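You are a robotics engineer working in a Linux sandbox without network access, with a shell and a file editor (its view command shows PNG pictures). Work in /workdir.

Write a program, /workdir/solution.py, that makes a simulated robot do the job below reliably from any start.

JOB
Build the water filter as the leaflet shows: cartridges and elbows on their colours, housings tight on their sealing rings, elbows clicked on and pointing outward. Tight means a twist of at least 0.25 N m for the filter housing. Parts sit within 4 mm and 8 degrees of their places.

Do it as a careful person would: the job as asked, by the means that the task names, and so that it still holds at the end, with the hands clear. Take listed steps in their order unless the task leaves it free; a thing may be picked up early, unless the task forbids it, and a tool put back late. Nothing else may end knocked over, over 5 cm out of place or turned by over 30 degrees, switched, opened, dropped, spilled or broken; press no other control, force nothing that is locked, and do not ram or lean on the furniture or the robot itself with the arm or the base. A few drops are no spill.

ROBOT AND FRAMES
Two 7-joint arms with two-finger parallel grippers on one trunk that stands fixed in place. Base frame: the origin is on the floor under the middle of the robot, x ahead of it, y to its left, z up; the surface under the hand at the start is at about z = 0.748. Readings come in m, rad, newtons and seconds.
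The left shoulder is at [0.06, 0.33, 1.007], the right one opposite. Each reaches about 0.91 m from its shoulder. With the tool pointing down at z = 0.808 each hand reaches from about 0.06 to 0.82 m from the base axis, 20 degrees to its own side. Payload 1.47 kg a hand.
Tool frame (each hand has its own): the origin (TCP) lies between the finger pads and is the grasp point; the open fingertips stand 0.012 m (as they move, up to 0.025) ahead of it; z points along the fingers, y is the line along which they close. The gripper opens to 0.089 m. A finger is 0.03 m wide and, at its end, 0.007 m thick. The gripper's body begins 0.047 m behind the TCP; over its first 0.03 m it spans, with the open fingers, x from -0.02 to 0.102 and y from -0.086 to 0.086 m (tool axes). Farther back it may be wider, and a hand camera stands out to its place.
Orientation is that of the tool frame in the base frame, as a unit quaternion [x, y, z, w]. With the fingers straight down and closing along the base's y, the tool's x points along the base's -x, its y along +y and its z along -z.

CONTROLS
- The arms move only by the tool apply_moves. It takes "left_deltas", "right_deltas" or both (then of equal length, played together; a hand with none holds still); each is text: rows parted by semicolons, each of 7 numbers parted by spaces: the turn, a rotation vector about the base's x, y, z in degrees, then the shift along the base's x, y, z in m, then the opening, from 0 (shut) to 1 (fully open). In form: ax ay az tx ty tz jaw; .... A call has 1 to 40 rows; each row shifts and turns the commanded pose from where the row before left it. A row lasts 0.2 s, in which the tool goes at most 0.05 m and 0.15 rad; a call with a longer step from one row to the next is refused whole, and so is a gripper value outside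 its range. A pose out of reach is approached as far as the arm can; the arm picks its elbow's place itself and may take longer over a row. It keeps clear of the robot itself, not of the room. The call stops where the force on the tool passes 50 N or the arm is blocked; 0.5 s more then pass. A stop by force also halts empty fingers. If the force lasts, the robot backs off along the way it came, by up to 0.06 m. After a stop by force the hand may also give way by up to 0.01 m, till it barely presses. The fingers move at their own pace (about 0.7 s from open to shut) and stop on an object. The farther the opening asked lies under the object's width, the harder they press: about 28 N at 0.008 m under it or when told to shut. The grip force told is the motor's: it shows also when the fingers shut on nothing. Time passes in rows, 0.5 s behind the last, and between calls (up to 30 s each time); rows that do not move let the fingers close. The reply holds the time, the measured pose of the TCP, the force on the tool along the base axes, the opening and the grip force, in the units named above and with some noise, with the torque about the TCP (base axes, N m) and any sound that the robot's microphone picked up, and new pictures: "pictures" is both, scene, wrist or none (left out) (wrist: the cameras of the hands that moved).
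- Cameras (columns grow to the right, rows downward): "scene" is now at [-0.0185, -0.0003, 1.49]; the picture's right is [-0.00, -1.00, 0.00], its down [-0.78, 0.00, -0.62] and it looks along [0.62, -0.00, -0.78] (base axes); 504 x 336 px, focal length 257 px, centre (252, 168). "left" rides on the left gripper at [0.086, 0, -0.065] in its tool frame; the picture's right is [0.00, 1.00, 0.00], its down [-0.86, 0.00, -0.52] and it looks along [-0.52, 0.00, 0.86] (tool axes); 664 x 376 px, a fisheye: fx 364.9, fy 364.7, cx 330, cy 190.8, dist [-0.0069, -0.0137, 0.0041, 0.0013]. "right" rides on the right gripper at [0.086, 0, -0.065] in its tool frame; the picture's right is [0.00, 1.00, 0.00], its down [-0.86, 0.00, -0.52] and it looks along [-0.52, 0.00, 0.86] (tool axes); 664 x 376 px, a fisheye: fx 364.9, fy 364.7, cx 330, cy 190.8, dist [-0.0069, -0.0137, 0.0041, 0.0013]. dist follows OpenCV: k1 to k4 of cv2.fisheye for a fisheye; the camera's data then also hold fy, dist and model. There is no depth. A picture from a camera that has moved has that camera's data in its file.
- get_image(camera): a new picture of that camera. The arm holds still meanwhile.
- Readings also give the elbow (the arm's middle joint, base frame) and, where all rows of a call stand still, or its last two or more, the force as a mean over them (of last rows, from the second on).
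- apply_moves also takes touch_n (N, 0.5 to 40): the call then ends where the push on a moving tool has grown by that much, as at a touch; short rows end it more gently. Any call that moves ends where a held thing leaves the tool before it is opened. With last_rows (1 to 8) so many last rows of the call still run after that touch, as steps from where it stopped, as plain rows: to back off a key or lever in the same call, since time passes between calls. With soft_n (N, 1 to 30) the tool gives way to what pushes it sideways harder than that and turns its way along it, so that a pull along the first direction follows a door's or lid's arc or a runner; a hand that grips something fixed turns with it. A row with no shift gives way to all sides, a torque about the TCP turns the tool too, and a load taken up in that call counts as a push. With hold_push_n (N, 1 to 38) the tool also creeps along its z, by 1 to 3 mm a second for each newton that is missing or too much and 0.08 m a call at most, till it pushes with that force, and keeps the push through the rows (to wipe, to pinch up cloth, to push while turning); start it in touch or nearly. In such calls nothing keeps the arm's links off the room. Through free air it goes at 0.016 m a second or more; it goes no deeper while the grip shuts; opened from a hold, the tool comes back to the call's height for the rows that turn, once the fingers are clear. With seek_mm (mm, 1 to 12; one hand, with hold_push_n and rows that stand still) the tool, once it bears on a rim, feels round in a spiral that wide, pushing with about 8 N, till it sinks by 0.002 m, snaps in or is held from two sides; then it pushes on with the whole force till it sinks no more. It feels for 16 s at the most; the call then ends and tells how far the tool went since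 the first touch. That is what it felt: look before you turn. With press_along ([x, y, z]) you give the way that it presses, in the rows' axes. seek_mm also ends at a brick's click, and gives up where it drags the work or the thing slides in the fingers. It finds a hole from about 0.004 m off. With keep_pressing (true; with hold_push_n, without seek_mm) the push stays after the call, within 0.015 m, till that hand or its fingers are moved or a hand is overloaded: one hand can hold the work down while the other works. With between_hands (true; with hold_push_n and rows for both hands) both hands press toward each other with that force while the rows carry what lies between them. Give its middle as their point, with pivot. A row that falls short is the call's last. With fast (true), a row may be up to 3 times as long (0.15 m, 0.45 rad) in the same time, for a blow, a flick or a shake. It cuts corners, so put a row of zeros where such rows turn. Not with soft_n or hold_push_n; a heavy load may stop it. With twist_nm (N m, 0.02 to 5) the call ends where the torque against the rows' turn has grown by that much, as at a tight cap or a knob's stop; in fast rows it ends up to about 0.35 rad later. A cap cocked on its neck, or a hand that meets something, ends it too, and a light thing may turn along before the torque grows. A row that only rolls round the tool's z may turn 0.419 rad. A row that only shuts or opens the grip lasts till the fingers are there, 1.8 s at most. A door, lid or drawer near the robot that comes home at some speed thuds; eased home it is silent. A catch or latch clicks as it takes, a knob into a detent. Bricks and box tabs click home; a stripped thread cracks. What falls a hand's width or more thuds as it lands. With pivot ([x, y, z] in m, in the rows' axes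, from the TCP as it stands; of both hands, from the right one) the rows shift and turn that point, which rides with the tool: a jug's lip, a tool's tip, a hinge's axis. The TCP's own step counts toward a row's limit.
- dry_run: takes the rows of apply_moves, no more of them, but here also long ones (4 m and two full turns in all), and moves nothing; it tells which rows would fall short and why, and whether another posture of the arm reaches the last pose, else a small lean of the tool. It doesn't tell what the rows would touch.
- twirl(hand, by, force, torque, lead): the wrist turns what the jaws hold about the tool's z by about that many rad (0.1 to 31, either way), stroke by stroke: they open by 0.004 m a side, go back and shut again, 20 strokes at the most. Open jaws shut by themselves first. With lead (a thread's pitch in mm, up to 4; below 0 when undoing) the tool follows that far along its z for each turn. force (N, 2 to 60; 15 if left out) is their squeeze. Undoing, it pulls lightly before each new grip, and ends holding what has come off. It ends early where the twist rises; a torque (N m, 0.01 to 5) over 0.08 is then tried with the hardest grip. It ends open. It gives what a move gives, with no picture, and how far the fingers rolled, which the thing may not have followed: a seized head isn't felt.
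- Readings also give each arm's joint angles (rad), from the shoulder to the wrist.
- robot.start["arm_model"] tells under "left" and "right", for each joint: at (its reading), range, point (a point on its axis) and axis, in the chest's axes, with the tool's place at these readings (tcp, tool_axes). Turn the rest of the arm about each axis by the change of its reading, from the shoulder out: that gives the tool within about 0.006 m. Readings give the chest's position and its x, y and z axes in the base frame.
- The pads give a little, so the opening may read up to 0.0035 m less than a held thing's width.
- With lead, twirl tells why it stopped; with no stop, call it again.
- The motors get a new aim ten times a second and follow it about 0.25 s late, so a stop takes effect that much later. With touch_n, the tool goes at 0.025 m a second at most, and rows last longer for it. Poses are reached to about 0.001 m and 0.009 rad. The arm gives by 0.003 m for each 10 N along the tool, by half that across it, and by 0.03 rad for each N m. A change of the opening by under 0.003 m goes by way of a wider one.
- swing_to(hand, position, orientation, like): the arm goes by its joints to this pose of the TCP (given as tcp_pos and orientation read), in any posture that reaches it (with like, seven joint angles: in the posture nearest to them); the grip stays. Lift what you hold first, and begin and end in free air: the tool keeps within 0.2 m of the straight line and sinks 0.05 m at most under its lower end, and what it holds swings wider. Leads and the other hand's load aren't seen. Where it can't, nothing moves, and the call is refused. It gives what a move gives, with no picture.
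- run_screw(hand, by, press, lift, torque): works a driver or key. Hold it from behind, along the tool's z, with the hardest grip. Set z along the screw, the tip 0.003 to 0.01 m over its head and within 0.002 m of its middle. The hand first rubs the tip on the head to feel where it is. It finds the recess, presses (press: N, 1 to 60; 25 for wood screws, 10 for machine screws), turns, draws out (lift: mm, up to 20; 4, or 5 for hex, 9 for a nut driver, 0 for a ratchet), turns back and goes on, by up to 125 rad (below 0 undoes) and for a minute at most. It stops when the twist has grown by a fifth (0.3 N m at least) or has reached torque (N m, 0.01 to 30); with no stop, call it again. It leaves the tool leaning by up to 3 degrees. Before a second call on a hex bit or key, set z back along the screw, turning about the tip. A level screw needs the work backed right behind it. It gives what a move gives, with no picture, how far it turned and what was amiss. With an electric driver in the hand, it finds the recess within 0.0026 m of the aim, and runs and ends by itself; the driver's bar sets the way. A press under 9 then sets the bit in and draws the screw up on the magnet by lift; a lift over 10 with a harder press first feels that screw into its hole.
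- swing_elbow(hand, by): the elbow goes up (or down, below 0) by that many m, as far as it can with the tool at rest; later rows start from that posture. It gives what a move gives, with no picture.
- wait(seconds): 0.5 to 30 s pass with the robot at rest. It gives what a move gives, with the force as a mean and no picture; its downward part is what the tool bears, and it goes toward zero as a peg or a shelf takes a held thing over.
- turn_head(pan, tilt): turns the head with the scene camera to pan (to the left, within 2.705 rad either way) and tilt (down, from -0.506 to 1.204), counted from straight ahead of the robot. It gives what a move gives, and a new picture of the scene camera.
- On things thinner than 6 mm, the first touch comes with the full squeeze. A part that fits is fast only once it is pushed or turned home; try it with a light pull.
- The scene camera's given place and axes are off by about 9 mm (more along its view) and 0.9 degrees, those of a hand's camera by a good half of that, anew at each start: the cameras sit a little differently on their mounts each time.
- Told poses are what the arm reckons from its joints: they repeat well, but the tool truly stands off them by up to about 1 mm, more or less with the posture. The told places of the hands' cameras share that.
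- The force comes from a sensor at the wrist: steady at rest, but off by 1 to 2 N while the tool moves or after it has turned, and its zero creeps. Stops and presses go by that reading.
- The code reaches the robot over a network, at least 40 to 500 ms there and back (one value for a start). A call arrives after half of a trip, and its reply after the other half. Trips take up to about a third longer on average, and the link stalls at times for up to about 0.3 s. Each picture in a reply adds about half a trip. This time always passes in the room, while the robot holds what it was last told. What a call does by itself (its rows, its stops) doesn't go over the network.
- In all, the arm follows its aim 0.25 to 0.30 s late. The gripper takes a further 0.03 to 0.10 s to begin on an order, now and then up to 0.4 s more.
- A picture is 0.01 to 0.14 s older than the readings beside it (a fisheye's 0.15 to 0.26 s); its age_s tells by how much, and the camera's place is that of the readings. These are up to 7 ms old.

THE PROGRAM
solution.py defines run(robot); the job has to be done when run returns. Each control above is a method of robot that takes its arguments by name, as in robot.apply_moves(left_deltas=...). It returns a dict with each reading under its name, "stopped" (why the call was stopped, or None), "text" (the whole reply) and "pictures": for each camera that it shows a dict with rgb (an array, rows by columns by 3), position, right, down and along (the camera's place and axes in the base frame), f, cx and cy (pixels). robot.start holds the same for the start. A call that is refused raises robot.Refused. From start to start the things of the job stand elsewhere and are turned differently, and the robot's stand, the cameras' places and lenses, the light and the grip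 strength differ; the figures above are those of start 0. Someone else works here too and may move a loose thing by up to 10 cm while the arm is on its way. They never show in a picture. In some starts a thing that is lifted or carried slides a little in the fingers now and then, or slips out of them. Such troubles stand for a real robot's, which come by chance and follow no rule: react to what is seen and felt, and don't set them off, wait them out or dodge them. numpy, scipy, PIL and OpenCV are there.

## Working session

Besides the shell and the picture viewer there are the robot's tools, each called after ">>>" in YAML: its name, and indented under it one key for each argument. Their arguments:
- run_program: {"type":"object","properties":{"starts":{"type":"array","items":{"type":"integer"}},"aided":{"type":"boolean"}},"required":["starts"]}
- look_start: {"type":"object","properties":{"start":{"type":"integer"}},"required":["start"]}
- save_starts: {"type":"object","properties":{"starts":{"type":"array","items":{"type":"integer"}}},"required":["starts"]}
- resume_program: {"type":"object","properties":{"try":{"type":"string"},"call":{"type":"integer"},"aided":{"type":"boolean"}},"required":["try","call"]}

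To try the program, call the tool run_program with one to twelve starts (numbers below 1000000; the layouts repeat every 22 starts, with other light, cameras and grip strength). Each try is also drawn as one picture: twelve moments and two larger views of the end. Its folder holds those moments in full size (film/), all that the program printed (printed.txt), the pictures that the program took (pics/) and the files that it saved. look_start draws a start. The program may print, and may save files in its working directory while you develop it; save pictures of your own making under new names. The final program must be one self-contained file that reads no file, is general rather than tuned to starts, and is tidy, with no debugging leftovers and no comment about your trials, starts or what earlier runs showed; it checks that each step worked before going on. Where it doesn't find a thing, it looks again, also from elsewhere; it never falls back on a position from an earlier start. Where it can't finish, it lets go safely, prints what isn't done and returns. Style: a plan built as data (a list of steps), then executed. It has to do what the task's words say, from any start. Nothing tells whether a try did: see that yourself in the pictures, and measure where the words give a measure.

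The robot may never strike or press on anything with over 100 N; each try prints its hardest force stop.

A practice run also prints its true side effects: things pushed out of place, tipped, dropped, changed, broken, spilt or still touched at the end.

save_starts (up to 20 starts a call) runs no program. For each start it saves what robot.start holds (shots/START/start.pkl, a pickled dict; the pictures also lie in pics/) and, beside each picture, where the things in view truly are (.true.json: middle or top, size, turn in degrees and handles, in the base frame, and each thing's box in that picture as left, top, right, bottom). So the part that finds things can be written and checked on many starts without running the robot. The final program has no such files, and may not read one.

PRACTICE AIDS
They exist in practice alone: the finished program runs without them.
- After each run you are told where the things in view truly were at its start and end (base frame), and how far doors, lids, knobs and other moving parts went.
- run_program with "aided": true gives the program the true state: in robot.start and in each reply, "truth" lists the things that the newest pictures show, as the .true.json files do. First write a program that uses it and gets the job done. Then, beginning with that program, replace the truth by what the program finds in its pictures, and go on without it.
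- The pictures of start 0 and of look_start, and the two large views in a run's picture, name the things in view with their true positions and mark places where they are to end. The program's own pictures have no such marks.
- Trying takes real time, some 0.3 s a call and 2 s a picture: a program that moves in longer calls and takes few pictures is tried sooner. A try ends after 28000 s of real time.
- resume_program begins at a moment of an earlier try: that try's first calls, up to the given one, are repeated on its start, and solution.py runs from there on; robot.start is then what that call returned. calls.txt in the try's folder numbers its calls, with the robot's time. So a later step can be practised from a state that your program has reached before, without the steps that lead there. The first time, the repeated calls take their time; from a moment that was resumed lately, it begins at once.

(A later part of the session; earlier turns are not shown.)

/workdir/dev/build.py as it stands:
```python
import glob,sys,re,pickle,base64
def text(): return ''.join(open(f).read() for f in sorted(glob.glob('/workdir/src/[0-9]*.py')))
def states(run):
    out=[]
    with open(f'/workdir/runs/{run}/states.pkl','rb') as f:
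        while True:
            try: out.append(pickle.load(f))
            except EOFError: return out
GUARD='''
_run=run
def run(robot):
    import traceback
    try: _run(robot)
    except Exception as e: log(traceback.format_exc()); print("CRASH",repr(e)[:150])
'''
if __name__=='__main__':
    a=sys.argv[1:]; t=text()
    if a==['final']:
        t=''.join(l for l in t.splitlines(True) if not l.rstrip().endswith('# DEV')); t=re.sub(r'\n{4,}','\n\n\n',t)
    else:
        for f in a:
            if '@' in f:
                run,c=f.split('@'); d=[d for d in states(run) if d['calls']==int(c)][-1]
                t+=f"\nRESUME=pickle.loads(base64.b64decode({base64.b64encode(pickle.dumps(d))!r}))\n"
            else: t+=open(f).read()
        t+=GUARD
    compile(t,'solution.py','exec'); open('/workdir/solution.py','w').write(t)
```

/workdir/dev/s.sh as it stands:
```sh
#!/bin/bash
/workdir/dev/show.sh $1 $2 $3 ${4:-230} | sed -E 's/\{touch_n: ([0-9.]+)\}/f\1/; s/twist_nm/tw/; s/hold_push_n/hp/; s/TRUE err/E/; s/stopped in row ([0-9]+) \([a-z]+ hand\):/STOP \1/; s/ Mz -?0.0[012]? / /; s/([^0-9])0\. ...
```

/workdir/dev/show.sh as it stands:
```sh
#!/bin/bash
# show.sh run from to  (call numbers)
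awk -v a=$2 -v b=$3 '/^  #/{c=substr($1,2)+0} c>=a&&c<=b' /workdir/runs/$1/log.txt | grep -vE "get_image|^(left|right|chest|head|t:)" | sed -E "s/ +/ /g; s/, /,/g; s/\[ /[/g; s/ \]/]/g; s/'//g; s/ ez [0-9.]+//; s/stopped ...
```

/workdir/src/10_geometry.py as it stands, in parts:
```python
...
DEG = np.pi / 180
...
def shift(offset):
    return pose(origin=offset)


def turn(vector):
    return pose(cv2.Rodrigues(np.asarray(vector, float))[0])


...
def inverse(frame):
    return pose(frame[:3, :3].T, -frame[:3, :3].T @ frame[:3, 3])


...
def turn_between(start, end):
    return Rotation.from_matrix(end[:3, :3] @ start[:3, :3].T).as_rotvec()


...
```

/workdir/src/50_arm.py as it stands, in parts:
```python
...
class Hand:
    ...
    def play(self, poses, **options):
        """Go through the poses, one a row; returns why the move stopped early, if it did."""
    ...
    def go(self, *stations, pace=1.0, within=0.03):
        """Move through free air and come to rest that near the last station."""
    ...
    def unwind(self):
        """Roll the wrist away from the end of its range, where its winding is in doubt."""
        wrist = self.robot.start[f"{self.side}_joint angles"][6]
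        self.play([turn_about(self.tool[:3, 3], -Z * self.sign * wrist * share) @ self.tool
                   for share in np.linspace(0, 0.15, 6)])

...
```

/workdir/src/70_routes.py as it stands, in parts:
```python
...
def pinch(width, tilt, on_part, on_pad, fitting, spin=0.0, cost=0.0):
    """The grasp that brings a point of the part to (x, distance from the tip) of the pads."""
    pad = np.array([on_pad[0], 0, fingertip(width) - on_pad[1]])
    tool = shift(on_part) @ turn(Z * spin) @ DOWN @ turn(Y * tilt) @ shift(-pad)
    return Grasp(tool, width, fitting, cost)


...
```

```bash
cd /workdir; dev/s.sh 016_start22 208 228 | grep -v "^line"; dev/s.sh 016_start25 283 300 | grep -v "^line"
```

```text
 #208 r n5 p [.6821,.037,.9726] F [-1.8,-.4,.5] Mz -.13 w .0589 27.8 T[.682,.037,.938] 0/43
inspect housing .746 [-.017 -.425 .205] [-.090 .258 .053] E [2.2 4.6 -2.2] at [.682,.037,.938] tilt 0/.4 yaw 43.0
sight base .604 [.1 -.2 -2.4] [-.189 -.002 .033] E [1.6 2.1 -2.4] [.67,.04,.79] -90.0
 #210 r n5 p [.6815,.0374,.9731] F [-2.0,-.3,.5] Mz -.14 w .0589 27.4 T[.682,.038,.938] 1/43
 #211 r n17 f4 p [.6819,.037,.9024] F [.3,.0,-.6] Mz .03 w .0589 27.5 T[.682,.037,.868] 1/43
inspect housing .514 [.014 .329 -.420] [.24 -.272 -.144] E [1.8 5. -2.] at [.682,.037,.868] tilt 1/.4 yaw 43.0
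sight base .755 [-0. .8 -2.5] [-.280 -.124 .054] E [1.6 2.9 -2.5] [.67,.04,.79] -90.0
 #213 r n5 p [.6817,.0382,.9009] F [.2,-.1,-.8] Mz .03 w .0589 27.1 T[.682,.039,.866] 1/43
 #214 r n17 f3 p [.6812,.0394,.8927] F [1.3,2.5,-1.6] Mz .04 w .0589 27.6 TOUCH 7 T[.682,.04,.858] 0/43
lowered housing .013
 #215 r n2 p [.6817,.038,.8934] F [-.1,.1,-.2] w .0691 .1 T[.682,.04,.858] 0/43
 #216 r n7 p [.6819,.0382,.9381] F [-.1,.1,.0] w .0691 .1 T[.682,.04,.858] 0/43
stroke -1.224 left 0 180
 #217 r n23 p [.2994,-.4193,1.0491] F [1.4,.3,.0] w .0691 0 T[.556,-.289,.809] 0/-146
 #218 l n20 p [.6826,.0422,.9373] F [.1,1.1,-.5] w .0691 0 T[.682,.04,.858] 0/43
 #219 l n12 f5 p [.6831,.0423,.8919] F [.0,-.1,.0] w .0691 .1 T[.682,.04,.858] 0/43
 #220 l n5 p [.6831,.0423,.892] F [-.1,.0,.2] w .0691 0 T[.682,.04,.858] 0/43
 #221 l n2 p [.6831,.0428,.8924] F [3.1,-1.3,.7] w .0584 28.3 T[.682,.04,.858] 0/43
 #222 l n40 {hp: 4,tw: .15} p [.6828,.0376,.8909] F [1.0,-5.3,3.7] Mz .04 w .0584 27.9 T[.682,.04,.856] 0/-95
 #223 l n12 {hp: 4,tw: .15} p [.6808,.0374,.8904] F [-5.5,-7.3,4.4] Mz .03 w .0584 28.6 T[.682,.04,.856] 0/-136
 #224 l n2 p [.6808,.0373,.8904] F [-.7,1.3,.2] w .0688 0 T[.682,.04,.856] 0/-136
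 #225 l n30 p [.6866,.0534,.889] F [.1,.3,.3] w .0688 .1 T[.682,.04,.858] 0/45
 #226 l n5 p [.6832,.0425,.8917] F [-.2,.6,.1] w .0688 .1 T[.682,.04,.858] 0/45
 #227 l n2 p [.6832,.0425,.8918] F [-.1,.4,.2] w .0584 27.9 T[.682,.04,.858] 0/45
 #228 l n40 {hp: 4,tw: .15} p [.6826,.0381,.8905] F [-1.0,-4.8,4.2] Mz .05 w .0584 27.8 T[.682,.04,.857] 0/-93
 #283 l n14 p [.7212,.0416,.888] F [-.4,-1.2,-.4] w .0689 .7 T[.722,.038,.858] 0/112
 #284 l n5 p [.721,.0393,.8903] F [-.3,.2,.0] w .0689 .1 T[.722,.038,.858] 0/112
 #285 l n2 p [.7203,.0368,.8918] F [-.3,-2.8,.5] Mz -.08 w .0588 27.9 T[.722,.038,.858] 0/112
 #286 l n23 {hp: 4,tw: .15} p [.7211,.0382,.8909] F [-.4,-5.4,3.9] Mz .06 w .0588 27.4 T[.722,.038,.857] 0/33
 #287 l n2 p [.7211,.0382,.8908] F [-.6,.5,-.5] Mz .03 w .0691 .2 T[.722,.038,.857] 0/33
 #288 l n14 p [.7214,.0426,.8877] F [-1.6,-3.4,-.6] w .0696 1.9 T[.722,.038,.857] 0/103
 #289 l n5 p [.7214,.0418,.891] F [.1,.3,-.5] w .0691 0 T[.722,.038,.857] 0/103
 #290 l n3 p [.7206,.0382,.8908] F [.0,.0,-.1] w .0691 .2 T[.722,.038,.857] 0/103
 #291 l n2 p [.7205,.037,.8915] F [-.2,-2.1,1.8] w .0583 27.8 T[.722,.038,.857] 0/103
 #292 l n23 {hp: 4,tw: .15} p [.7211,.0378,.8903] F [-.4,-5.9,4.0] Mz .06 w .0583 27.8 T[.722,.038,.857] 0/24
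 #293 l n2 p [.7211,.0377,.8903] F [-.7,.2,-.7] Mz .04 w .0689 .1 T[.722,.038,.857] 0/24
 #294 l n14 p [.7214,.0423,.8889] F [-1.2,-2.3,-.9] Mz -.07 w .0691 1.4 T[.722,.038,.857] 0/102
 #295 l n5 p [.7212,.0402,.8903] F [-.2,.2,-.4] w .0689 .2 T[.722,.038,.857] 0/102
 #296 l n3 p [.7208,.0391,.8909] F [.0,.3,-.4] w .0689 .1 T[.722,.038,.857] 0/102
 #297 l n2 p [.7205,.0369,.892] F [.0,-2.7,1.3] w .0583 28.1 T[.722,.038,.857] 0/102
 #298 l n23 {hp: 4,tw: .15} p [.7211,.0378,.891] F [-.2,-6.1,3.4] Mz .07 w .0583 27.9 T[.722,.038,.857] 0/23
 #299 l n2 p [.7211,.0378,.8909] F [-.4,.3,-.5] w .0689 0 T[.722,.038,.857] 0/23
 #300 l n14 p [.7214,.0424,.8878] F [-1.7,-3.3,-.7] Mz -.05 w .0691 1.8 T[.722,.038,.857] 0/102
```

```bash
cd /workdir; cat > dev/x7.py <<'E'
def run(robot):
    hand=Hand(robot,'left'); hand.unwind(); r=Hand(robot,'right'); r.unwind(); r.go(r.parking)
    def rep(n,g): print(n,np.round(1000*(hand.tool-g)[:3,3],1),np.round(turn_between(g,hand.tool)/DEG,1),np.round(hand.reply['left_joint angles'],2),round(hand.reply['t'],1))
    for p,tilt,half in(((.6826,.0422,.93),0,90),((.6,.15,.93),0,90),((.72,.04,.93),20,40)):
        g=pinch(.059,-tilt*DEG,Z*0,(0,.014),True).tool
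        at=lambda a:shift(p)@turn(Z*(a-25)*DEG)@inverse(turn(Z*0))@pinch(.059,tilt*DEG,Z*0,(0,.014),True).tool
        hand.go(at(half)); rep('start',at(half))
        s=1
        for step,tail in((3,0),(6.5,0),(6.5,2),(1.5,0)):
            hand.play([at(a) for a in np.linspace(s*half,0,int(half/step)+2)]+[at(0)]*tail); rep((step,tail),at(0)); hand.aim=at(0); s=-s
            hand.go(at(s*half)); rep('go',at(s*half))
E
python dev/build.py dev/x7.py
```

```text
(no output)
```

>>> run_program:
  starts: [22]
  aided: true

```text
start 22: the program ran to its end; ended at 152 s after 33 calls; force stops 0; side effects: none; picture: runs/017_start22/film.png
truly, at the start (base frame, m): filter base middle [0.67, 0.04, 0.79], turned -90.0 degrees; sealing ring middle [0.525, 0.13, 0.77], turned -90.0 degrees; white filter cartridge middle [0.761, 0.141, 0.8], turned -176.0 degrees; sealing ring middle [0.525, 0.04, 0.77], turned -90.0 degrees; black filter cartridge middle [0.72, 0.405, 0.788], turned 33.0 degrees; sealing ring middle [0.525, -0.05, 0.77], turned -90.0 degrees; blue filter cartridge middle [0.478, 0.206, 0.8], turned 113.0 degrees; filter housing middle [0.405, -0.138, 0.777], turned 96.0 degrees; filter housing middle [0.757, -0.178, 0.809], turned 81.0 degrees; filter housing middle [0.556, -0.289, 0.809], turned -146.0 degrees; red elbow connector middle [0.45, -0.033, 0.764], turned -12.0 degrees; blue elbow connector middle [0.44, 0.12, 0.764], turned 0.0 degrees; green draining board middle [0.62, 0.04, 0.758], turned -90.0 degrees
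truly, at the end (base frame, m): filter base middle [0.67, 0.04, 0.79], turned -90.0 degrees; sealing ring middle [0.525, 0.13, 0.77], turned -90.0 degrees; white filter cartridge middle [0.761, 0.141, 0.8], turned -176.0 degrees; sealing ring middle [0.525, 0.04, 0.77], turned -90.0 degrees; black filter cartridge middle [0.72, 0.405, 0.788], turned 33.0 degrees; sealing ring middle [0.525, -0.05, 0.77], turned -90.0 degrees; blue filter cartridge middle [0.478, 0.206, 0.8], turned 113.0 degrees; filter housing middle [0.405, -0.138, 0.777], turned 96.0 degrees; filter housing middle [0.757, -0.178, 0.809], turned 81.0 degrees; filter housing middle [0.556, -0.289, 0.809], turned -146.0 degrees; red elbow connector middle [0.45, -0.033, 0.764], turned -12.0 degrees; blue elbow connector middle [0.44, 0.12, 0.764], turned 0.0 degrees; green draining board middle [0.62, 0.04, 0.758], turned -90.0 degrees; water filter leaflet middle [0.92, 0.008, 0.881], turned -90.0 degrees
start [ 0.3 -0.1  0.6] [ 0.1 -0.4 -0. ] [ 0.77  1.02 -0.88  0.79  0.71  1.55  1.33] 20.6
(3, 0) [0.  0.4 0.5] [-0.  -0.1 -0.1] [ 0.71  0.97 -0.67  0.8   0.54  1.5  -0.19] 28.0
go [ 0.2 -0.1  0.4] [0.  0.  0.3] [ 0.63  0.93 -0.46  0.8   0.36  1.48 -1.7 ] 32.5
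(6.5, 0) [-0.5  0.3  0.1] [0.  0.  0.2] [ 0.71  0.97 -0.68  0.8   0.55  1.51 -0.19] 36.5
go [-0.4  0.   0.2] [ 0.1 -0.1 -0.1] [ 0.77  1.02 -0.87  0.79  0.71  1.55  1.33] 41.0
(6.5, 2) [ 0.3  0.5 -0.2] [0.  0.  0.1] [ 0.71  0.97 -0.68  0.8   0.54  1.51 -0.19] 45.4
go [-0.4 -0.2 -0. ] [0.  0.  0.3] [ 0.63  0.92 -0.47  0.81  0.37  1.47 -1.7 ] 50.0
(1.5, 0) [ 0.3  0.5 -0.1] [ 0.1 -0.   0.2] [ 0.71  0.97 -0.68  0.79  0.55  1.51 -0.19] 64.3
go [-0.1  0.2 -0.1] [ 0.1 -0.1  0.1] [ 0.77  1.02 -0.88  0.79  0.71  1.55  1.33] 68.8
start [-0.1  0.1 -0.5] [ 0.1 -0.1  0.1] [ 1.18  0.62 -1.1   1.64  0.58  1.25  1.09] 71.4
(3, 0) [ 0.3 -0.2  0.5] [0.  0.1 0.2] [ 0.99  0.48 -0.82  1.65  0.37  1.18 -0.35] 78.8
go [0.  0.  0.2] [ 0.2 -0.   0.5] [ 0.8   0.41 -0.57  1.66  0.23  1.14 -1.83] 83.3
(6.5, 0) [0.  0.  0.5] [0.  0.  0.2] [ 1.    0.48 -0.83  1.65  0.38  1.18 -0.36] 87.3
go [0.  0.4 0.6] [-0.  -0.2 -0. ] [ 1.18  0.62 -1.11  1.64  0.58  1.25  1.09] 91.8
(6.5, 2) [-0.2 -0.2  0.1] [0.1 0.1 0. ] [ 0.99  0.48 -0.82  1.65  0.38  1.18 -0.36] 96.2
go [ 0.1  0.1 -0.2] [ 0.1 -0.1  0.1] [ 0.77  0.4  -0.53  1.66  0.22  1.14 -1.83] 100.7
(1.5, 0) [0.  0.5 0.4] [0.  0.  0.2] [ 1.    0.48 -0.83  1.66  0.38  1.18 -0.36] 115.1
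go [ 0.2 -0.1 -0.2] [-0.  -0.2  0.3] [ 1.18  0.62 -1.11  1.64  0.59  1.24  1.09] 119.6
start [-0.3  0.2  0.4] [-0.2 -0.1  0.2] [ 1.    0.91 -0.89  1.18  0.52  1.03  0.5 ] 123.0
(3, 0) [-0.7 -0.   0.4] [-0.  -0.   0.4] [ 0.85  0.74 -0.64  1.32  0.55  0.89 -0.3 ] 126.9
go [0.3 0.1 0.6] [-0.  -0.   0.2] [ 0.6   0.78 -0.42  1.14  0.62  1.09 -1.05] 130.1
(6.5, 0) [-0.   0.7  0.7] [-0.4  0.3  0.2] [ 0.83  0.74 -0.63  1.32  0.55  0.89 -0.3 ] 132.6
go [-0.5  0.8  0.8] [-0.3 -0.   0. ] [ 0.99  0.89 -0.87  1.18  0.5   1.02  0.5 ] 135.8
(6.5, 2) [-0.3  0.1  0.5] [0.1 0.1 0.1] [ 0.85  0.74 -0.65  1.32  0.56  0.89 -0.31] 138.8
go [ 0.4 -0.2 -0.4] [0.  0.1 0.3] [ 0.58  0.78 -0.39  1.14  0.6   1.09 -1.04] 141.9
(1.5, 0) [0.7 0.8 0.3] [0.1 0.1 0.1] [ 0.84  0.74 -0.64  1.31  0.55  0.89 -0.3 ] 148.5
go [ 0.4  0.3 -0. ] [-0.2  0.  -0.2] [ 0.99  0.9  -0.88  1.18  0.5   1.03  0.49] 151.7
```

```bash
cd /workdir; grep -E "^  #(21[89]|22[0-9]|23[0-2]) " runs/016_start22/log.txt | sed -E 's/\{.*\}//; s/ F .* ez/ ez/; s/T\[.*//' | tr -s ' '; for s in 29 31; do c=$(grep -m1 twist_nm runs/016_start$s/log.txt | awk '{print substr($1,2)}'); dev/s.sh 016_start$s $((c-2)) $((c+9)) | cut -c1-110; done
```

```text
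 #218 t675 l n20 p [0.6826, 0.0422, 0.9373] ez 1.12 
 #219 t678 l n12 p [0.6831, 0.0423, 0.8919] ez 1.11 
 #220 t680 l n5 p [0.6831, 0.0423, 0.892] ez 1.11 
 #221 t682 l n2 p [0.6831, 0.0428, 0.8924] ez 1.11 
 #222 t691 l n40 p [0.6828, 0.0376, 0.8909] ez 1.12 
 #223 t694 l n12 p [0.6808, 0.0374, 0.8904] ez 1.13 
 #224 t696 l n2 p [0.6808, 0.0373, 0.8904] ez 1.13 
 #225 t704 l n30 p [0.6866, 0.0534, 0.889] ez 1.11 
 #226 t706 l n5 p [0.6832, 0.0425, 0.8917] ez 1.11 
 #227 t708 l n2 p [0.6832, 0.0425, 0.8918] ez 1.11 
 #228 t719 l n40 p [0.6826, 0.0381, 0.8905] ez 1.12 
 #229 t722 l n12 p [0.6811, 0.0381, 0.8898] ez 1.12 
 #230 t725 l n2 p [0.6811, 0.0381, 0.8898] ez 1.12 
 #231 t732 l n30 p [0.6869, 0.053, 0.889] ez 1.1 
 #232 t734 l n5 p [0.6833, 0.0417, 0.8921] ez 1.1 
 #174 r n5 p [.6809,-.0581,.8915] F [.0,-.1,.1] w .0692 0 T[.682,-.059,.858] 0/-166
 #175 r n2 p [.6816,-.0578,.8919] F [3.6,1.1,.1] Mz .03 w .0584 27.3 T[.682,-.059,.858] 0/-166
 #176 r n40 {hp: 4,tw: .15} p [.6836,-.0601,.8906] F [3.7,-2.8,3.8] Mz .05 w .0584 27.5 T[.682,-.059,.856] 0/5
 #177 r n12 {hp: 4,tw: .15} p [.6818,-.0607,.8905] F [7.9,-3.8,3.7] w .0584 27.5 T[.681,-.059,.856] 0/14
 #178 r n2 p [.6826,-.0609,.8901] F [.1,-.1,.2] w .0687 0 T[.682,-.059,.856] 0/14
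 #179 r n30 p [.6763,-.0537,.8884] F [.0,.0,.2] w .0687 0 T[.682,-.059,.857] 0/104
 #180 r n5 p [.6811,-.0582,.8919] F [.1,-.1,.1] w .0687 .1 T[.682,-.059,.857] 0/104
 #181 r n2 p [.6815,-.058,.8923] F [.2,-.2,.1] w .0588 27.7 T[.682,-.059,.857] 0/104
 #182 r n40 {hp: 4,tw: .15} p [.6831,-.0599,.8906] F [2.5,-.9,3.5] Mz .05 w .0588 27.5 T[.682,-.059,.855] 0/-3
 #183 r n12 {hp: 4,tw: .15} p [.6823,-.0605,.8899] F [5.4,-2.4,3.5] Mz .04 w .0588 27.9 T[.682,-.059,.855] 0/-
 #184 r n2 p [.6823,-.0605,.89] F [.0,.0,.2] w .0687 0 T[.682,-.059,.855] 0/-75
 #185 r n30 p [.6768,-.0542,.889] F [-.1,.0,.0] w .0687 0 T[.682,-.059,.856] 0/1
 #180 l n5 p [.6819,.1425,.8922] F [.3,-.1,-.2] w .0689 0 T[.682,.14,.858] 0/43
 #181 l n2 p [.6826,.1422,.8925] F [.4,.1,-.2] w .0584 27.5 T[.682,.14,.858] 0/43
 #182 l n40 {hp: 4,tw: .15} p [.6827,.1383,.8909] F [2.0,-4.0,3.6] Mz .04 w .0584 28.2 T[.682,.14,.856] 0/-95
 #183 l n12 {hp: 4,tw: .15} p [.6813,.1384,.8907] F [.5,-7.6,4.0] Mz .06 w .0584 27.2 T[.682,.14,.856] 0/-136
 #184 l n2 p [.6814,.1384,.8907] F [.3,.4,.2] w .0689 .1 T[.682,.14,.856] 0/-136
 #185 l n30 p [.684,.1482,.8879] F [.0,.0,-.5] w .0689 .1 T[.682,.14,.857] 0/-21
 #186 l n5 p [.6824,.1418,.8917] F [.1,.1,-.4] w .0689 .1 T[.682,.14,.857] 0/-21
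 #187 l n2 p [.6825,.1418,.8919] F [.1,.1,-.2] w .0588 27.3 T[.682,.14,.857] 0/-21
 #188 l n40 {hp: 4,tw: .15} p [.6825,.1389,.8902] F [-1.8,-2.5,4.9] Mz .04 w .0588 28.1 T[.682,.14,.856] 0/-15
 #189 l n12 {hp: 4,tw: .15} p [.6814,.1387,.8896] F [-2.1,-4.8,3.7] Mz .07 w .0588 27.9 T[.682,.14,.855] 0/160
 #190 l n2 p [.6814,.1386,.8896] F [.2,.1,-.2] w .0693 .1 T[.682,.14,.855] 0/160
 #191 l n30 p [.6841,.1477,.8896] F [-.2,.0,-.5] w .0693 0 T[.682,.14,.856] 0/-107
```

```bash
cd /workdir; wc -l src/*; cat src/10_geometry.py src/15_dev.py src/20_shapes.py
```

```text
  159 src/10_geometry.py
   46 src/15_dev.py
  155 src/20_shapes.py
  197 src/30_vision.py
  150 src/40_search.py
  175 src/50_arm.py
  167 src/60_scene.py
  151 src/70_routes.py
  247 src/80_handling.py
  173 src/85_fitting.py
   74 src/90_plan.py
 1694 total
import copy
import functools
import itertools
from dataclasses import dataclass, field

import cv2
import numpy as np
from scipy import ndimage
from scipy.optimize import linear_sum_assignment
from scipy.spatial.transform import Rotation

# ---------------------------------------------------------------------------
# Geometry: a pose is a 4 x 4 matrix, lengths are in m and angles in rad
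# ---------------------------------------------------------------------------

X, Y, Z = np.eye(3)
DEG = np.pi / 180


def pose(axes=None, origin=(0, 0, 0)):
    result = np.eye(4)
    if axes is not None:
        result[:3, :3] = axes
    result[:3, 3] = origin
    return result


def shift(offset):
    return pose(origin=offset)


def turn(vector):
    return pose(cv2.Rodrigues(np.asarray(vector, float))[0])


def turn_about(point, vector):
    return shift(point) @ turn(vector) @ shift(-np.asarray(point))


def nudge(six):
    """The pose given by three shifts and a rotation vector."""
    return shift(six[:3]) @ turn(six[3:])


def inverse(frame):
    return pose(frame[:3, :3].T, -frame[:3, :3].T @ frame[:3, 3])


def carry(frame, points):
    return np.asarray(points) @ frame[:3, :3].T + frame[:3, 3]


def turn_between(start, end):
    return Rotation.from_matrix(end[:3, :3] @ start[:3, :3].T).as_rotvec()


def apart(first, second):
    """How far two poses differ, with a turn counted at an arm of 0.1 m."""
    return max(length(first[:3, 3] - second[:3, 3]), 0.1 * length(turn_between(first, second)))


def length(vectors):
    return np.linalg.norm(vectors, axis=-1)


def unit(vectors):
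    return vectors / np.maximum(length(vectors), 1e-12)[..., None]


def wrap(angle):
    return (angle + np.pi) % (2 * np.pi) - np.pi


def heading(vector):
    return np.arctan2(vector[1], vector[0])


def levelled(frame, height):
    """The upright pose at that height that heads the way the given one does."""
    return shift((*frame[:2, 3], height)) @ turn(Z * heading(frame[:3, 0]))


def angle_between(first, second):
    return np.arccos(np.clip(unit(first) @ unit(second), -1, 1))


@dataclass
class Solid:
    """A box of three half sizes, or a tube of a middle radius, half wall and half height."""
    frame: np.ndarray
    half: tuple
    radius: float = None
    rounding: float = 0.0

    @property
    def size(self):
        return length(np.array(self.half)) + (self.radius or 0)

    def distance(self, points):
        local = (points - self.frame[:3, 3]) @ self.frame[:3, :3]
        x, y, z = local[..., 0], local[..., 1], local[..., 2]
        spans = (x, y, z) if self.radius is None else (np.hypot(x, y) - self.radius, z)
        over = np.array([np.abs(span) - half + self.rounding
                         for span, half in zip(spans, self.half)])
        return (np.sqrt((np.maximum(over, 0) ** 2).sum(0)) + np.minimum(over.max(0), 0)
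                - self.rounding)

    def in_line(self, eye, points):
        """Whether the rays from the eye through the points meet the box round this solid."""
        start = carry(inverse(self.frame), eye)
        rays = (points - eye) @ self.frame[:3, :3] + 1e-9
        half = self.half if self.radius is None else (*[self.radius + self.half[0]] * 2, self.half[1])
        middle, span = -start / rays, half / np.abs(rays)
        return np.maximum((middle - span).max(-1), 0) < (middle + span).min(-1)

    def moved(self, frame):
        return Solid(frame @ self.frame, self.half, self.radius, self.rounding)


def box(xs, ys, zs):
    spans = np.array([xs, ys, zs], float)
    return Solid(shift(spans.mean(1)), np.abs(spans[:, 1] - spans[:, 0]) / 2)


def tube(outer, low, high, inner=None, rounding=0.0):
    inner = -outer if inner is None else inner
    return Solid(shift(Z * (low + high) / 2), ((outer - inner) / 2, (high - low) / 2),
                 (outer + inner) / 2, rounding)


def distance_to(solids, points):
    return np.min([solid.distance(points) for solid in solids], axis=0)


# An edge is an array with a row for each of its points: place, direction and girth.
# With a girth, the point stands for one side of the outline of a rod that thick.

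def line(start, end, girth=0.0, gap=0.003):
    start, end = np.array(start, float), np.array(end, float)
    count = max(2, int(length(end - start) / gap) + 1)
    return np.column_stack([np.linspace(start, end, count),
                            np.tile(unit(end - start), (count, 1)), np.full(count, girth)])


def circle(radius, height, girth=0.0, gap=0.003):
    angles = np.linspace(0, 2 * np.pi, max(12, int(2 * np.pi * radius / gap)), endpoint=False)
    cos, sin, one = np.cos(angles), np.sin(angles), np.ones(len(angles))
    return np.column_stack([radius * cos, radius * sin, height * one, -sin, cos, 0 * one,
                            girth * one])


def flanks(radius, low, high, gap=0.003):
    return np.vstack([line(Z * low, Z * high, side * radius, gap) for side in (1, -1)])


def moved_edges(frame, *edges):
    rows = np.vstack(edges)
    return np.column_stack([carry(frame, rows[:, :3]), rows[:, 3:6] @ frame[:3, :3].T,
                            rows[:, 6]])


import pickle, base64, time  # DEV
DEV = {"calls": 0, "truth": [], "t": 0, "pics": 0}  # DEV
def log(*items):  # DEV
    text = " ".join(np.array2string(i, precision=4 if np.abs(i).max(initial=0) < 1.2 else 1, suppress_small=True, max_line_width=200) if isinstance(i, np.ndarray) else f"{i:.4g}" if isinstance(i, (float, np.floating)) else str(i) for i in items)  # DEV
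    print(text, file=None if globals().get("OFFLINE") else open("log.txt", "a"))  # DEV
def true_of(name, point):  # DEV
    things = [t for t in DEV["truth"] if name in t["name"]]  # DEV
    return min(things, key=lambda t: length(np.array(t["centre"]) - point)) if things else None  # DEV
def truth_error(part, frame):  # DEV
    point = carry(frame, (0.0036 * (part.kind.name == "elbow"), 0, part.kind.height / 2))  # DEV
    t = true_of(part.kind.name, point)  # DEV
    return "" if t is None else f"TRUE err {np.round(1000 * (point - t['centre']), 1)} at {t['centre']} tilt {t['tilt']}/{angle_between(frame[:3, 2], Z) / DEG:.1f} yaw {t['yaw']}"  # DEV
def dev_watch(point):  # DEV
    t = DEV.get("watch") and true_of(DEV["watch"], np.array(point))  # DEV
    return f"T{t['centre']} {t['tilt']}/{t['yaw']:.0f}" if t else ""  # DEV
class Spy:  # DEV
    def __init__(self, robot):  # DEV
        self._robot, self.start, self.Refused = robot, robot.start, robot.Refused  # DEV
    def __getattr__(self, name):  # DEV
        def call(**kw):  # DEV
            r = getattr(self._robot, name)(**kw)  # DEV
            DEV["calls"] += 1  # DEV
            if "truth" in r: DEV["truth"] = r["truth"]  # DEV
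            h = "left" if "left_deltas" in kw else "right" if "right_deltas" in kw else kw.get("hand")  # DEV
            if h and "t" in r:  # DEV
                DEV["t"] = r["t"]  # DEV
                ex = {k: v for k, v in r.items() if not (k.startswith(("left_", "right_", "chest", "head", "stopped")) or k in ("t", "text", "pictures", "truth") or "joints allow" in k)}  # DEV
                ex.update({k: v for k, v in r.items() if k.startswith(h) and k[len(h) + 1:] not in ("tcp_pos", "orientation", "contact_force", "moment", "width", "grasp_force", "joint angles", "elbow") and "joints allow" not in k and "mean" not in k})  # DEV
                log(f"  #{DEV['calls']} t{r['t']:.0f} {h[0]} n{kw.get(h + '_deltas', '').count(';') + 1}", {k: v for k, v in kw.items() if "deltas" not in k} or "", "p", r[h + "_tcp_pos"], "F", r[h + "_contact_force"], "M", r[h + "_moment"], "w", r[h + "_width"], r[h + "_grasp_force"], "ez", round(r[h + "_elbow"][2], 2), (r["stopped"] or "").split("; the commanded")[0], ex or "", dev_watch(r[h + "_tcp_pos"]))  # DEV
            else:  # DEV
                log(f"  #{DEV['calls']} {name}")  # DEV
            return r  # DEV
        return call  # DEV
def dev_state(w):  # DEV
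    s = w.scene  # DEV
    return dict(base=s.base, board=s.board, leaflet=s.leaflet, table=s.table and (s.table.frame, s.table.half), parts=[(p.frame, p.known, p.seat) for p in s.parts], cams=[(h.camera.mount, h.camera.white, h.opening) for h in w.hands], hand=w.hands.index(w.hand), held=w.held and s.parts.index(w.held), in_hand=w.in_hand, tool=w.hand.tool, width=w.hand.width, truth=DEV["truth"], step=DEV.get("step"), calls=DEV["calls"])  # DEV
def dev_save(w):  # DEV
    if not globals().get("OFFLINE"): pickle.dump(dev_state(w), open("states.pkl", "ab"))  # DEV
def dev_restore(w, d):  # DEV
    s = w.scene  # DEV
    s.base, s.board, s.leaflet, s.table = d["base"], d["board"], d["leaflet"], d["table"] and Solid(*d["table"])  # DEV
    for p, v in zip(s.parts, d["parts"]): p.frame, p.known, p.seat = v  # DEV
    for h, v in zip(w.hands, d["cams"]): h.camera.mount, h.camera.white, h.opening = v  # DEV
    w.hand, w.held, w.in_hand, DEV["calls"] = w.hands[d["hand"]], None if d["held"] is None else s.parts[d["held"]], d["in_hand"], d["calls"]  # DEV


# ---------------------------------------------------------------------------
# The things of the job: their outlines, bodies and colours
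# ---------------------------------------------------------------------------

@dataclass
class Shape:
    edges: np.ndarray
    solids: list


def fingertip(width):
    """How far the fingertips stand ahead of the TCP: the fingers swing on links."""
    return np.sqrt(0.055 ** 2 - (width / 2 - 0.009) ** 2) - 0.030


def finger_solids(width):
    pad, tip = width / 2, fingertip(width)
    pieces = [(0.016, 0, 0.007, 0.018, 0), (0.016, 0, 0.0115, 0.042, 0.016),
              (0.018, 0.003, 0.021, 0.056, 0.038), (0.018, 0.012, 0.036, 0.07, 0.048)]
    return [box((-half, half), (side * (pad + inner), side * (pad + outer)),
                (tip - back, tip - front))
            for side in (1, -1) for half, inner, outer, back, front in pieces]


def finger_outline(width):
    corner = np.array([0, width / 2, fingertip(width)])
    spans = np.array([[(-11, 0.55, -1.7), (11, 0.55, -1.7)], [(-14.25, 0, -6), (-14.25, 0, -32)],
                      [(15, 2.5, -2.6), (15, 6, -2.6)], [(16, 6.95, -4), (16, 6.95, -14)],
                      [(9.65, 12.7, -19), (9.65, 12.7, -34)]]) / 1000
    return Shape(np.vstack([line(*((corner + span) * (1, side, 1)), gap=gap / 1000)
                            for span, gap in zip(spans, (1, 1, 0.3, 1, 1))
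                            for side in (1, -1)]), [])


@dataclass(eq=False)
class Kind:
    """A kind of thing. A part's frame has its origin at the lower end and z along its axis."""
    name: str
    shape: Shape
    core: np.ndarray     # points that show the thing's colour from any side
    rests: list          # the ways it can rest: a pose on a floor at z = 0 and the turns to try
    radius: float = 0
    height: float = 0
    round: bool = True


def turns(step, start=0, end=360):
    return np.arange(start, end, step) * DEG


def lying(radius, roll=0):
    return shift(Z * radius) @ turn(Y * np.pi / 2) @ turn(Z * roll)


def upside_down(height):
    return shift(Z * height) @ turn(Y * np.pi)


def rectangle(half_x, half_y, gap=0.003, girth=0.0):
    corners = np.array([(1, 1, 0), (1, -1, 0), (-1, -1, 0), (-1, 1, 0)]) * (half_x, half_y, 0)
    sides = zip(corners, np.roll(corners, -1, axis=0))
    return np.vstack([line(start + 0.004 * unit(end - start), end - 0.004 * unit(end - start),
                           -girth, gap) for start, end in sides])


# The base's frame lies in the middle of its top face, with x from the red end to the blue one.
NECKS = {"white": shift((-0.088, 0.0119, 0)), "black": shift((0, 0.0119, 0)),
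         "blue": shift((0.088, 0.0119, 0))}
SPIGOTS = {"red": shift((-0.148, -0.0181, 0)) @ turn(Z * np.pi),
           "blue": shift((0.148, -0.0181, 0))}
WHITE_SPOTS = np.array([(x, y, 0) for x in (-0.13, -0.044, 0.044, 0.13) for y in (-0.015, 0.04)])
BASE_HEIGHT, BOARD_HEIGHT, RAIL_HEIGHT = 0.036, 0.012, 0.008


def make_base():
    """The base is picked out by its blue label."""
    edges = [moved_edges(shift(-Z * 0.002), rectangle(0.1622, 0.0525, 0.008, 0.002))]
    solids = [box((-0.163, 0.163), (-0.053, 0.053), (-BASE_HEIGHT, 0))]
    for colour, neck in NECKS.items():
        edges.append(moved_edges(neck, circle(0.0203, 0.0175), circle(0.0059, 0.0236)))
        solids += [tube(0.0245, 0, 0.017, 0.021).moved(neck), tube(0.0055, 0, 0.023).moved(neck)]
        if colour != "white":
            edges.append(moved_edges(neck @ shift((0, -0.051, 0.0015)), rectangle(0.0368, 0.0075)))
    for spigot in SPIGOTS.values():
        edges.append(moved_edges(spigot, circle(0.011, 0.002)))
        solids.append(tube(0.0055, 0, 0.016).moved(spigot))
    core = np.array([(x, y, 0) for x in (0.058, 0.078, 0.098, 0.118) for y in (-0.034, -0.044)])
    return Kind("base", Shape(np.vstack(edges), solids), core, [(shift(Z * BASE_HEIGHT), turns(4))])


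def make_leaflet():
    half, foot, ridge = 0.21, 0.099, np.array([0.049, 0, 0.265])
    edges = [line((-foot, -half, 0), (-foot, half, 0), gap=0.008)]
    edges += [line((-foot, y, 0), ridge + Y * y, gap=0.008) for y in (half, -half)]
    solids = [box((0.03 - foot, foot - 0.02), (0.002 - half, half - 0.002), (0, 0.05))]
    for side in (-1, 1):
        rise = ridge - X * side * foot
        solids.append(box((-side * 0.001, -side * 0.02), (-half, half), (0, length(rise)))
                      .moved(shift(X * side * foot) @ turn(Y * np.arctan2(rise[0], rise[2]))))
    core = 0.15 * ridge - 0.85 * foot * X + np.outer(np.linspace(-0.2, 0.2, 21), Y)
    return Kind("leaflet", Shape(np.vstack(edges), solids), core, [(pose(), turns(2, -24, 25))])


def torus(radius, height, girth, gap=0.003):
    return np.vstack([circle(radius, height, side * girth, gap) for side in (1, -1)])


def make_elbow():
    spout = shift(Z * 0.0245) @ turn(Y * np.pi / 2)
    edges = [flanks(0.0098, 0.002, 0.028, 0.002), circle(0.0096, 0.0006, gap=0.002),
             circle(0.007, 0.0334, gap=0.002), torus(0.0068, 0.0287, 0.003),
             moved_edges(spout, flanks(0.0069, 0.0105, 0.015, 0.001), circle(0.0069, 0.0165),
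                         circle(0.0064, 0.0189, gap=0.002), circle(0.0064, 0.0211, gap=0.0015))]
    solids = [tube(0.0097, 0.0005, 0.0287), tube(0.0101, 0.01, 0.032, rounding=0.0033),
              tube(0.007, 0.01, 0.0334), tube(0.0069, 0, 0.0165).moved(spout),
              tube(0.0054, 0, 0.02).moved(spout), tube(0.0064, 0.0189, 0.0211).moved(spout)]
    core = np.array([(0, 0, 0.006), (0, 0, 0.016), (0, 0, 0.026), (0.011, 0, 0.025)])
    rests = [(rest, turns(20)) for rest in (pose(), lying(0.01, 80 * DEG), lying(0.01, -80 * DEG))]
    return Kind("elbow", Shape(np.vstack(edges), solids), core, rests, 0.01, 0.033, round=False)


def make_ring():
    shape = Shape(torus(0.0272, 0.00225, 0.00225), [tube(0.0287, 0.0008, 0.0037, 0.0257)])
    return Kind("ring", shape, circle(0.0272, 0.00225, gap=0.008)[:, :3],
                [(shift(Z * RAIL_HEIGHT), [0]), (pose(), [0])], 0.0295, 0.0045)


def make_cartridge():
    edges = [flanks(0.0175, 0.004, 0.076)]
    edges += [circle(radius, z) for radius in (0.0178, 0.0065) for z in (0.0005, 0.0795)]
    return Kind("cartridge", Shape(np.vstack(edges), [tube(0.0175, 0.0005, 0.0795)]),
                np.outer(np.linspace(0.012, 0.068, 5), Z),
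                [(pose(), [0]), (lying(0.018), turns(10, end=180))], 0.018, 0.08)


def make_housing():
    edges = [circle(0.029, 0.0003), circle(0.0256, 0.0003, gap=0.005), circle(0.0296, 0.0142),
             circle(0.0249, 0.0142), flanks(0.0294, 0.002, 0.012), flanks(0.0281, 0.02, 0.07, 0.005),
             circle(0.0288, 0.0746), flanks(0.0294, 0.076, 0.09), torus(0.0214, 0.0906, 0.008),
             circle(0.0251, 0.0993)]
    solids = [tube(0.0292, 0.0003, 0.0142, 0.0253), tube(0.029, 0.0746, 0.091),
              tube(0.0294, 0.076, 0.0986, rounding=0.008), tube(0.025, 0.09, 0.0993)]
    core = np.vstack([circle(0.016, 0.087, gap=1)[::2, :3], circle(0.026, 0.008, gap=1)[1::3, :3]])
    return Kind("housing", Shape(np.vstack(edges), solids), core,
                [(pose(), [0]), (lying(0.0295), turns(10))], 0.0295, 0.099)


BOARD = Shape(rectangle(0.33, 0.15, 0.008),
              [box((-0.329, 0.329), (-0.149, 0.149), (-BOARD_HEIGHT, 0))]
              + [box((x - 0.0025, x + 0.0025), (-0.129, -0.061), (0, RAIL_HEIGHT))
                 for x in (-0.11, -0.07, -0.02, 0.02, 0.07, 0.11)])
BASE, LEAFLET = make_base(), make_leaflet()
ELBOW, RING, CARTRIDGE, HOUSING = make_elbow(), make_ring(), make_cartridge(), make_housing()
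```

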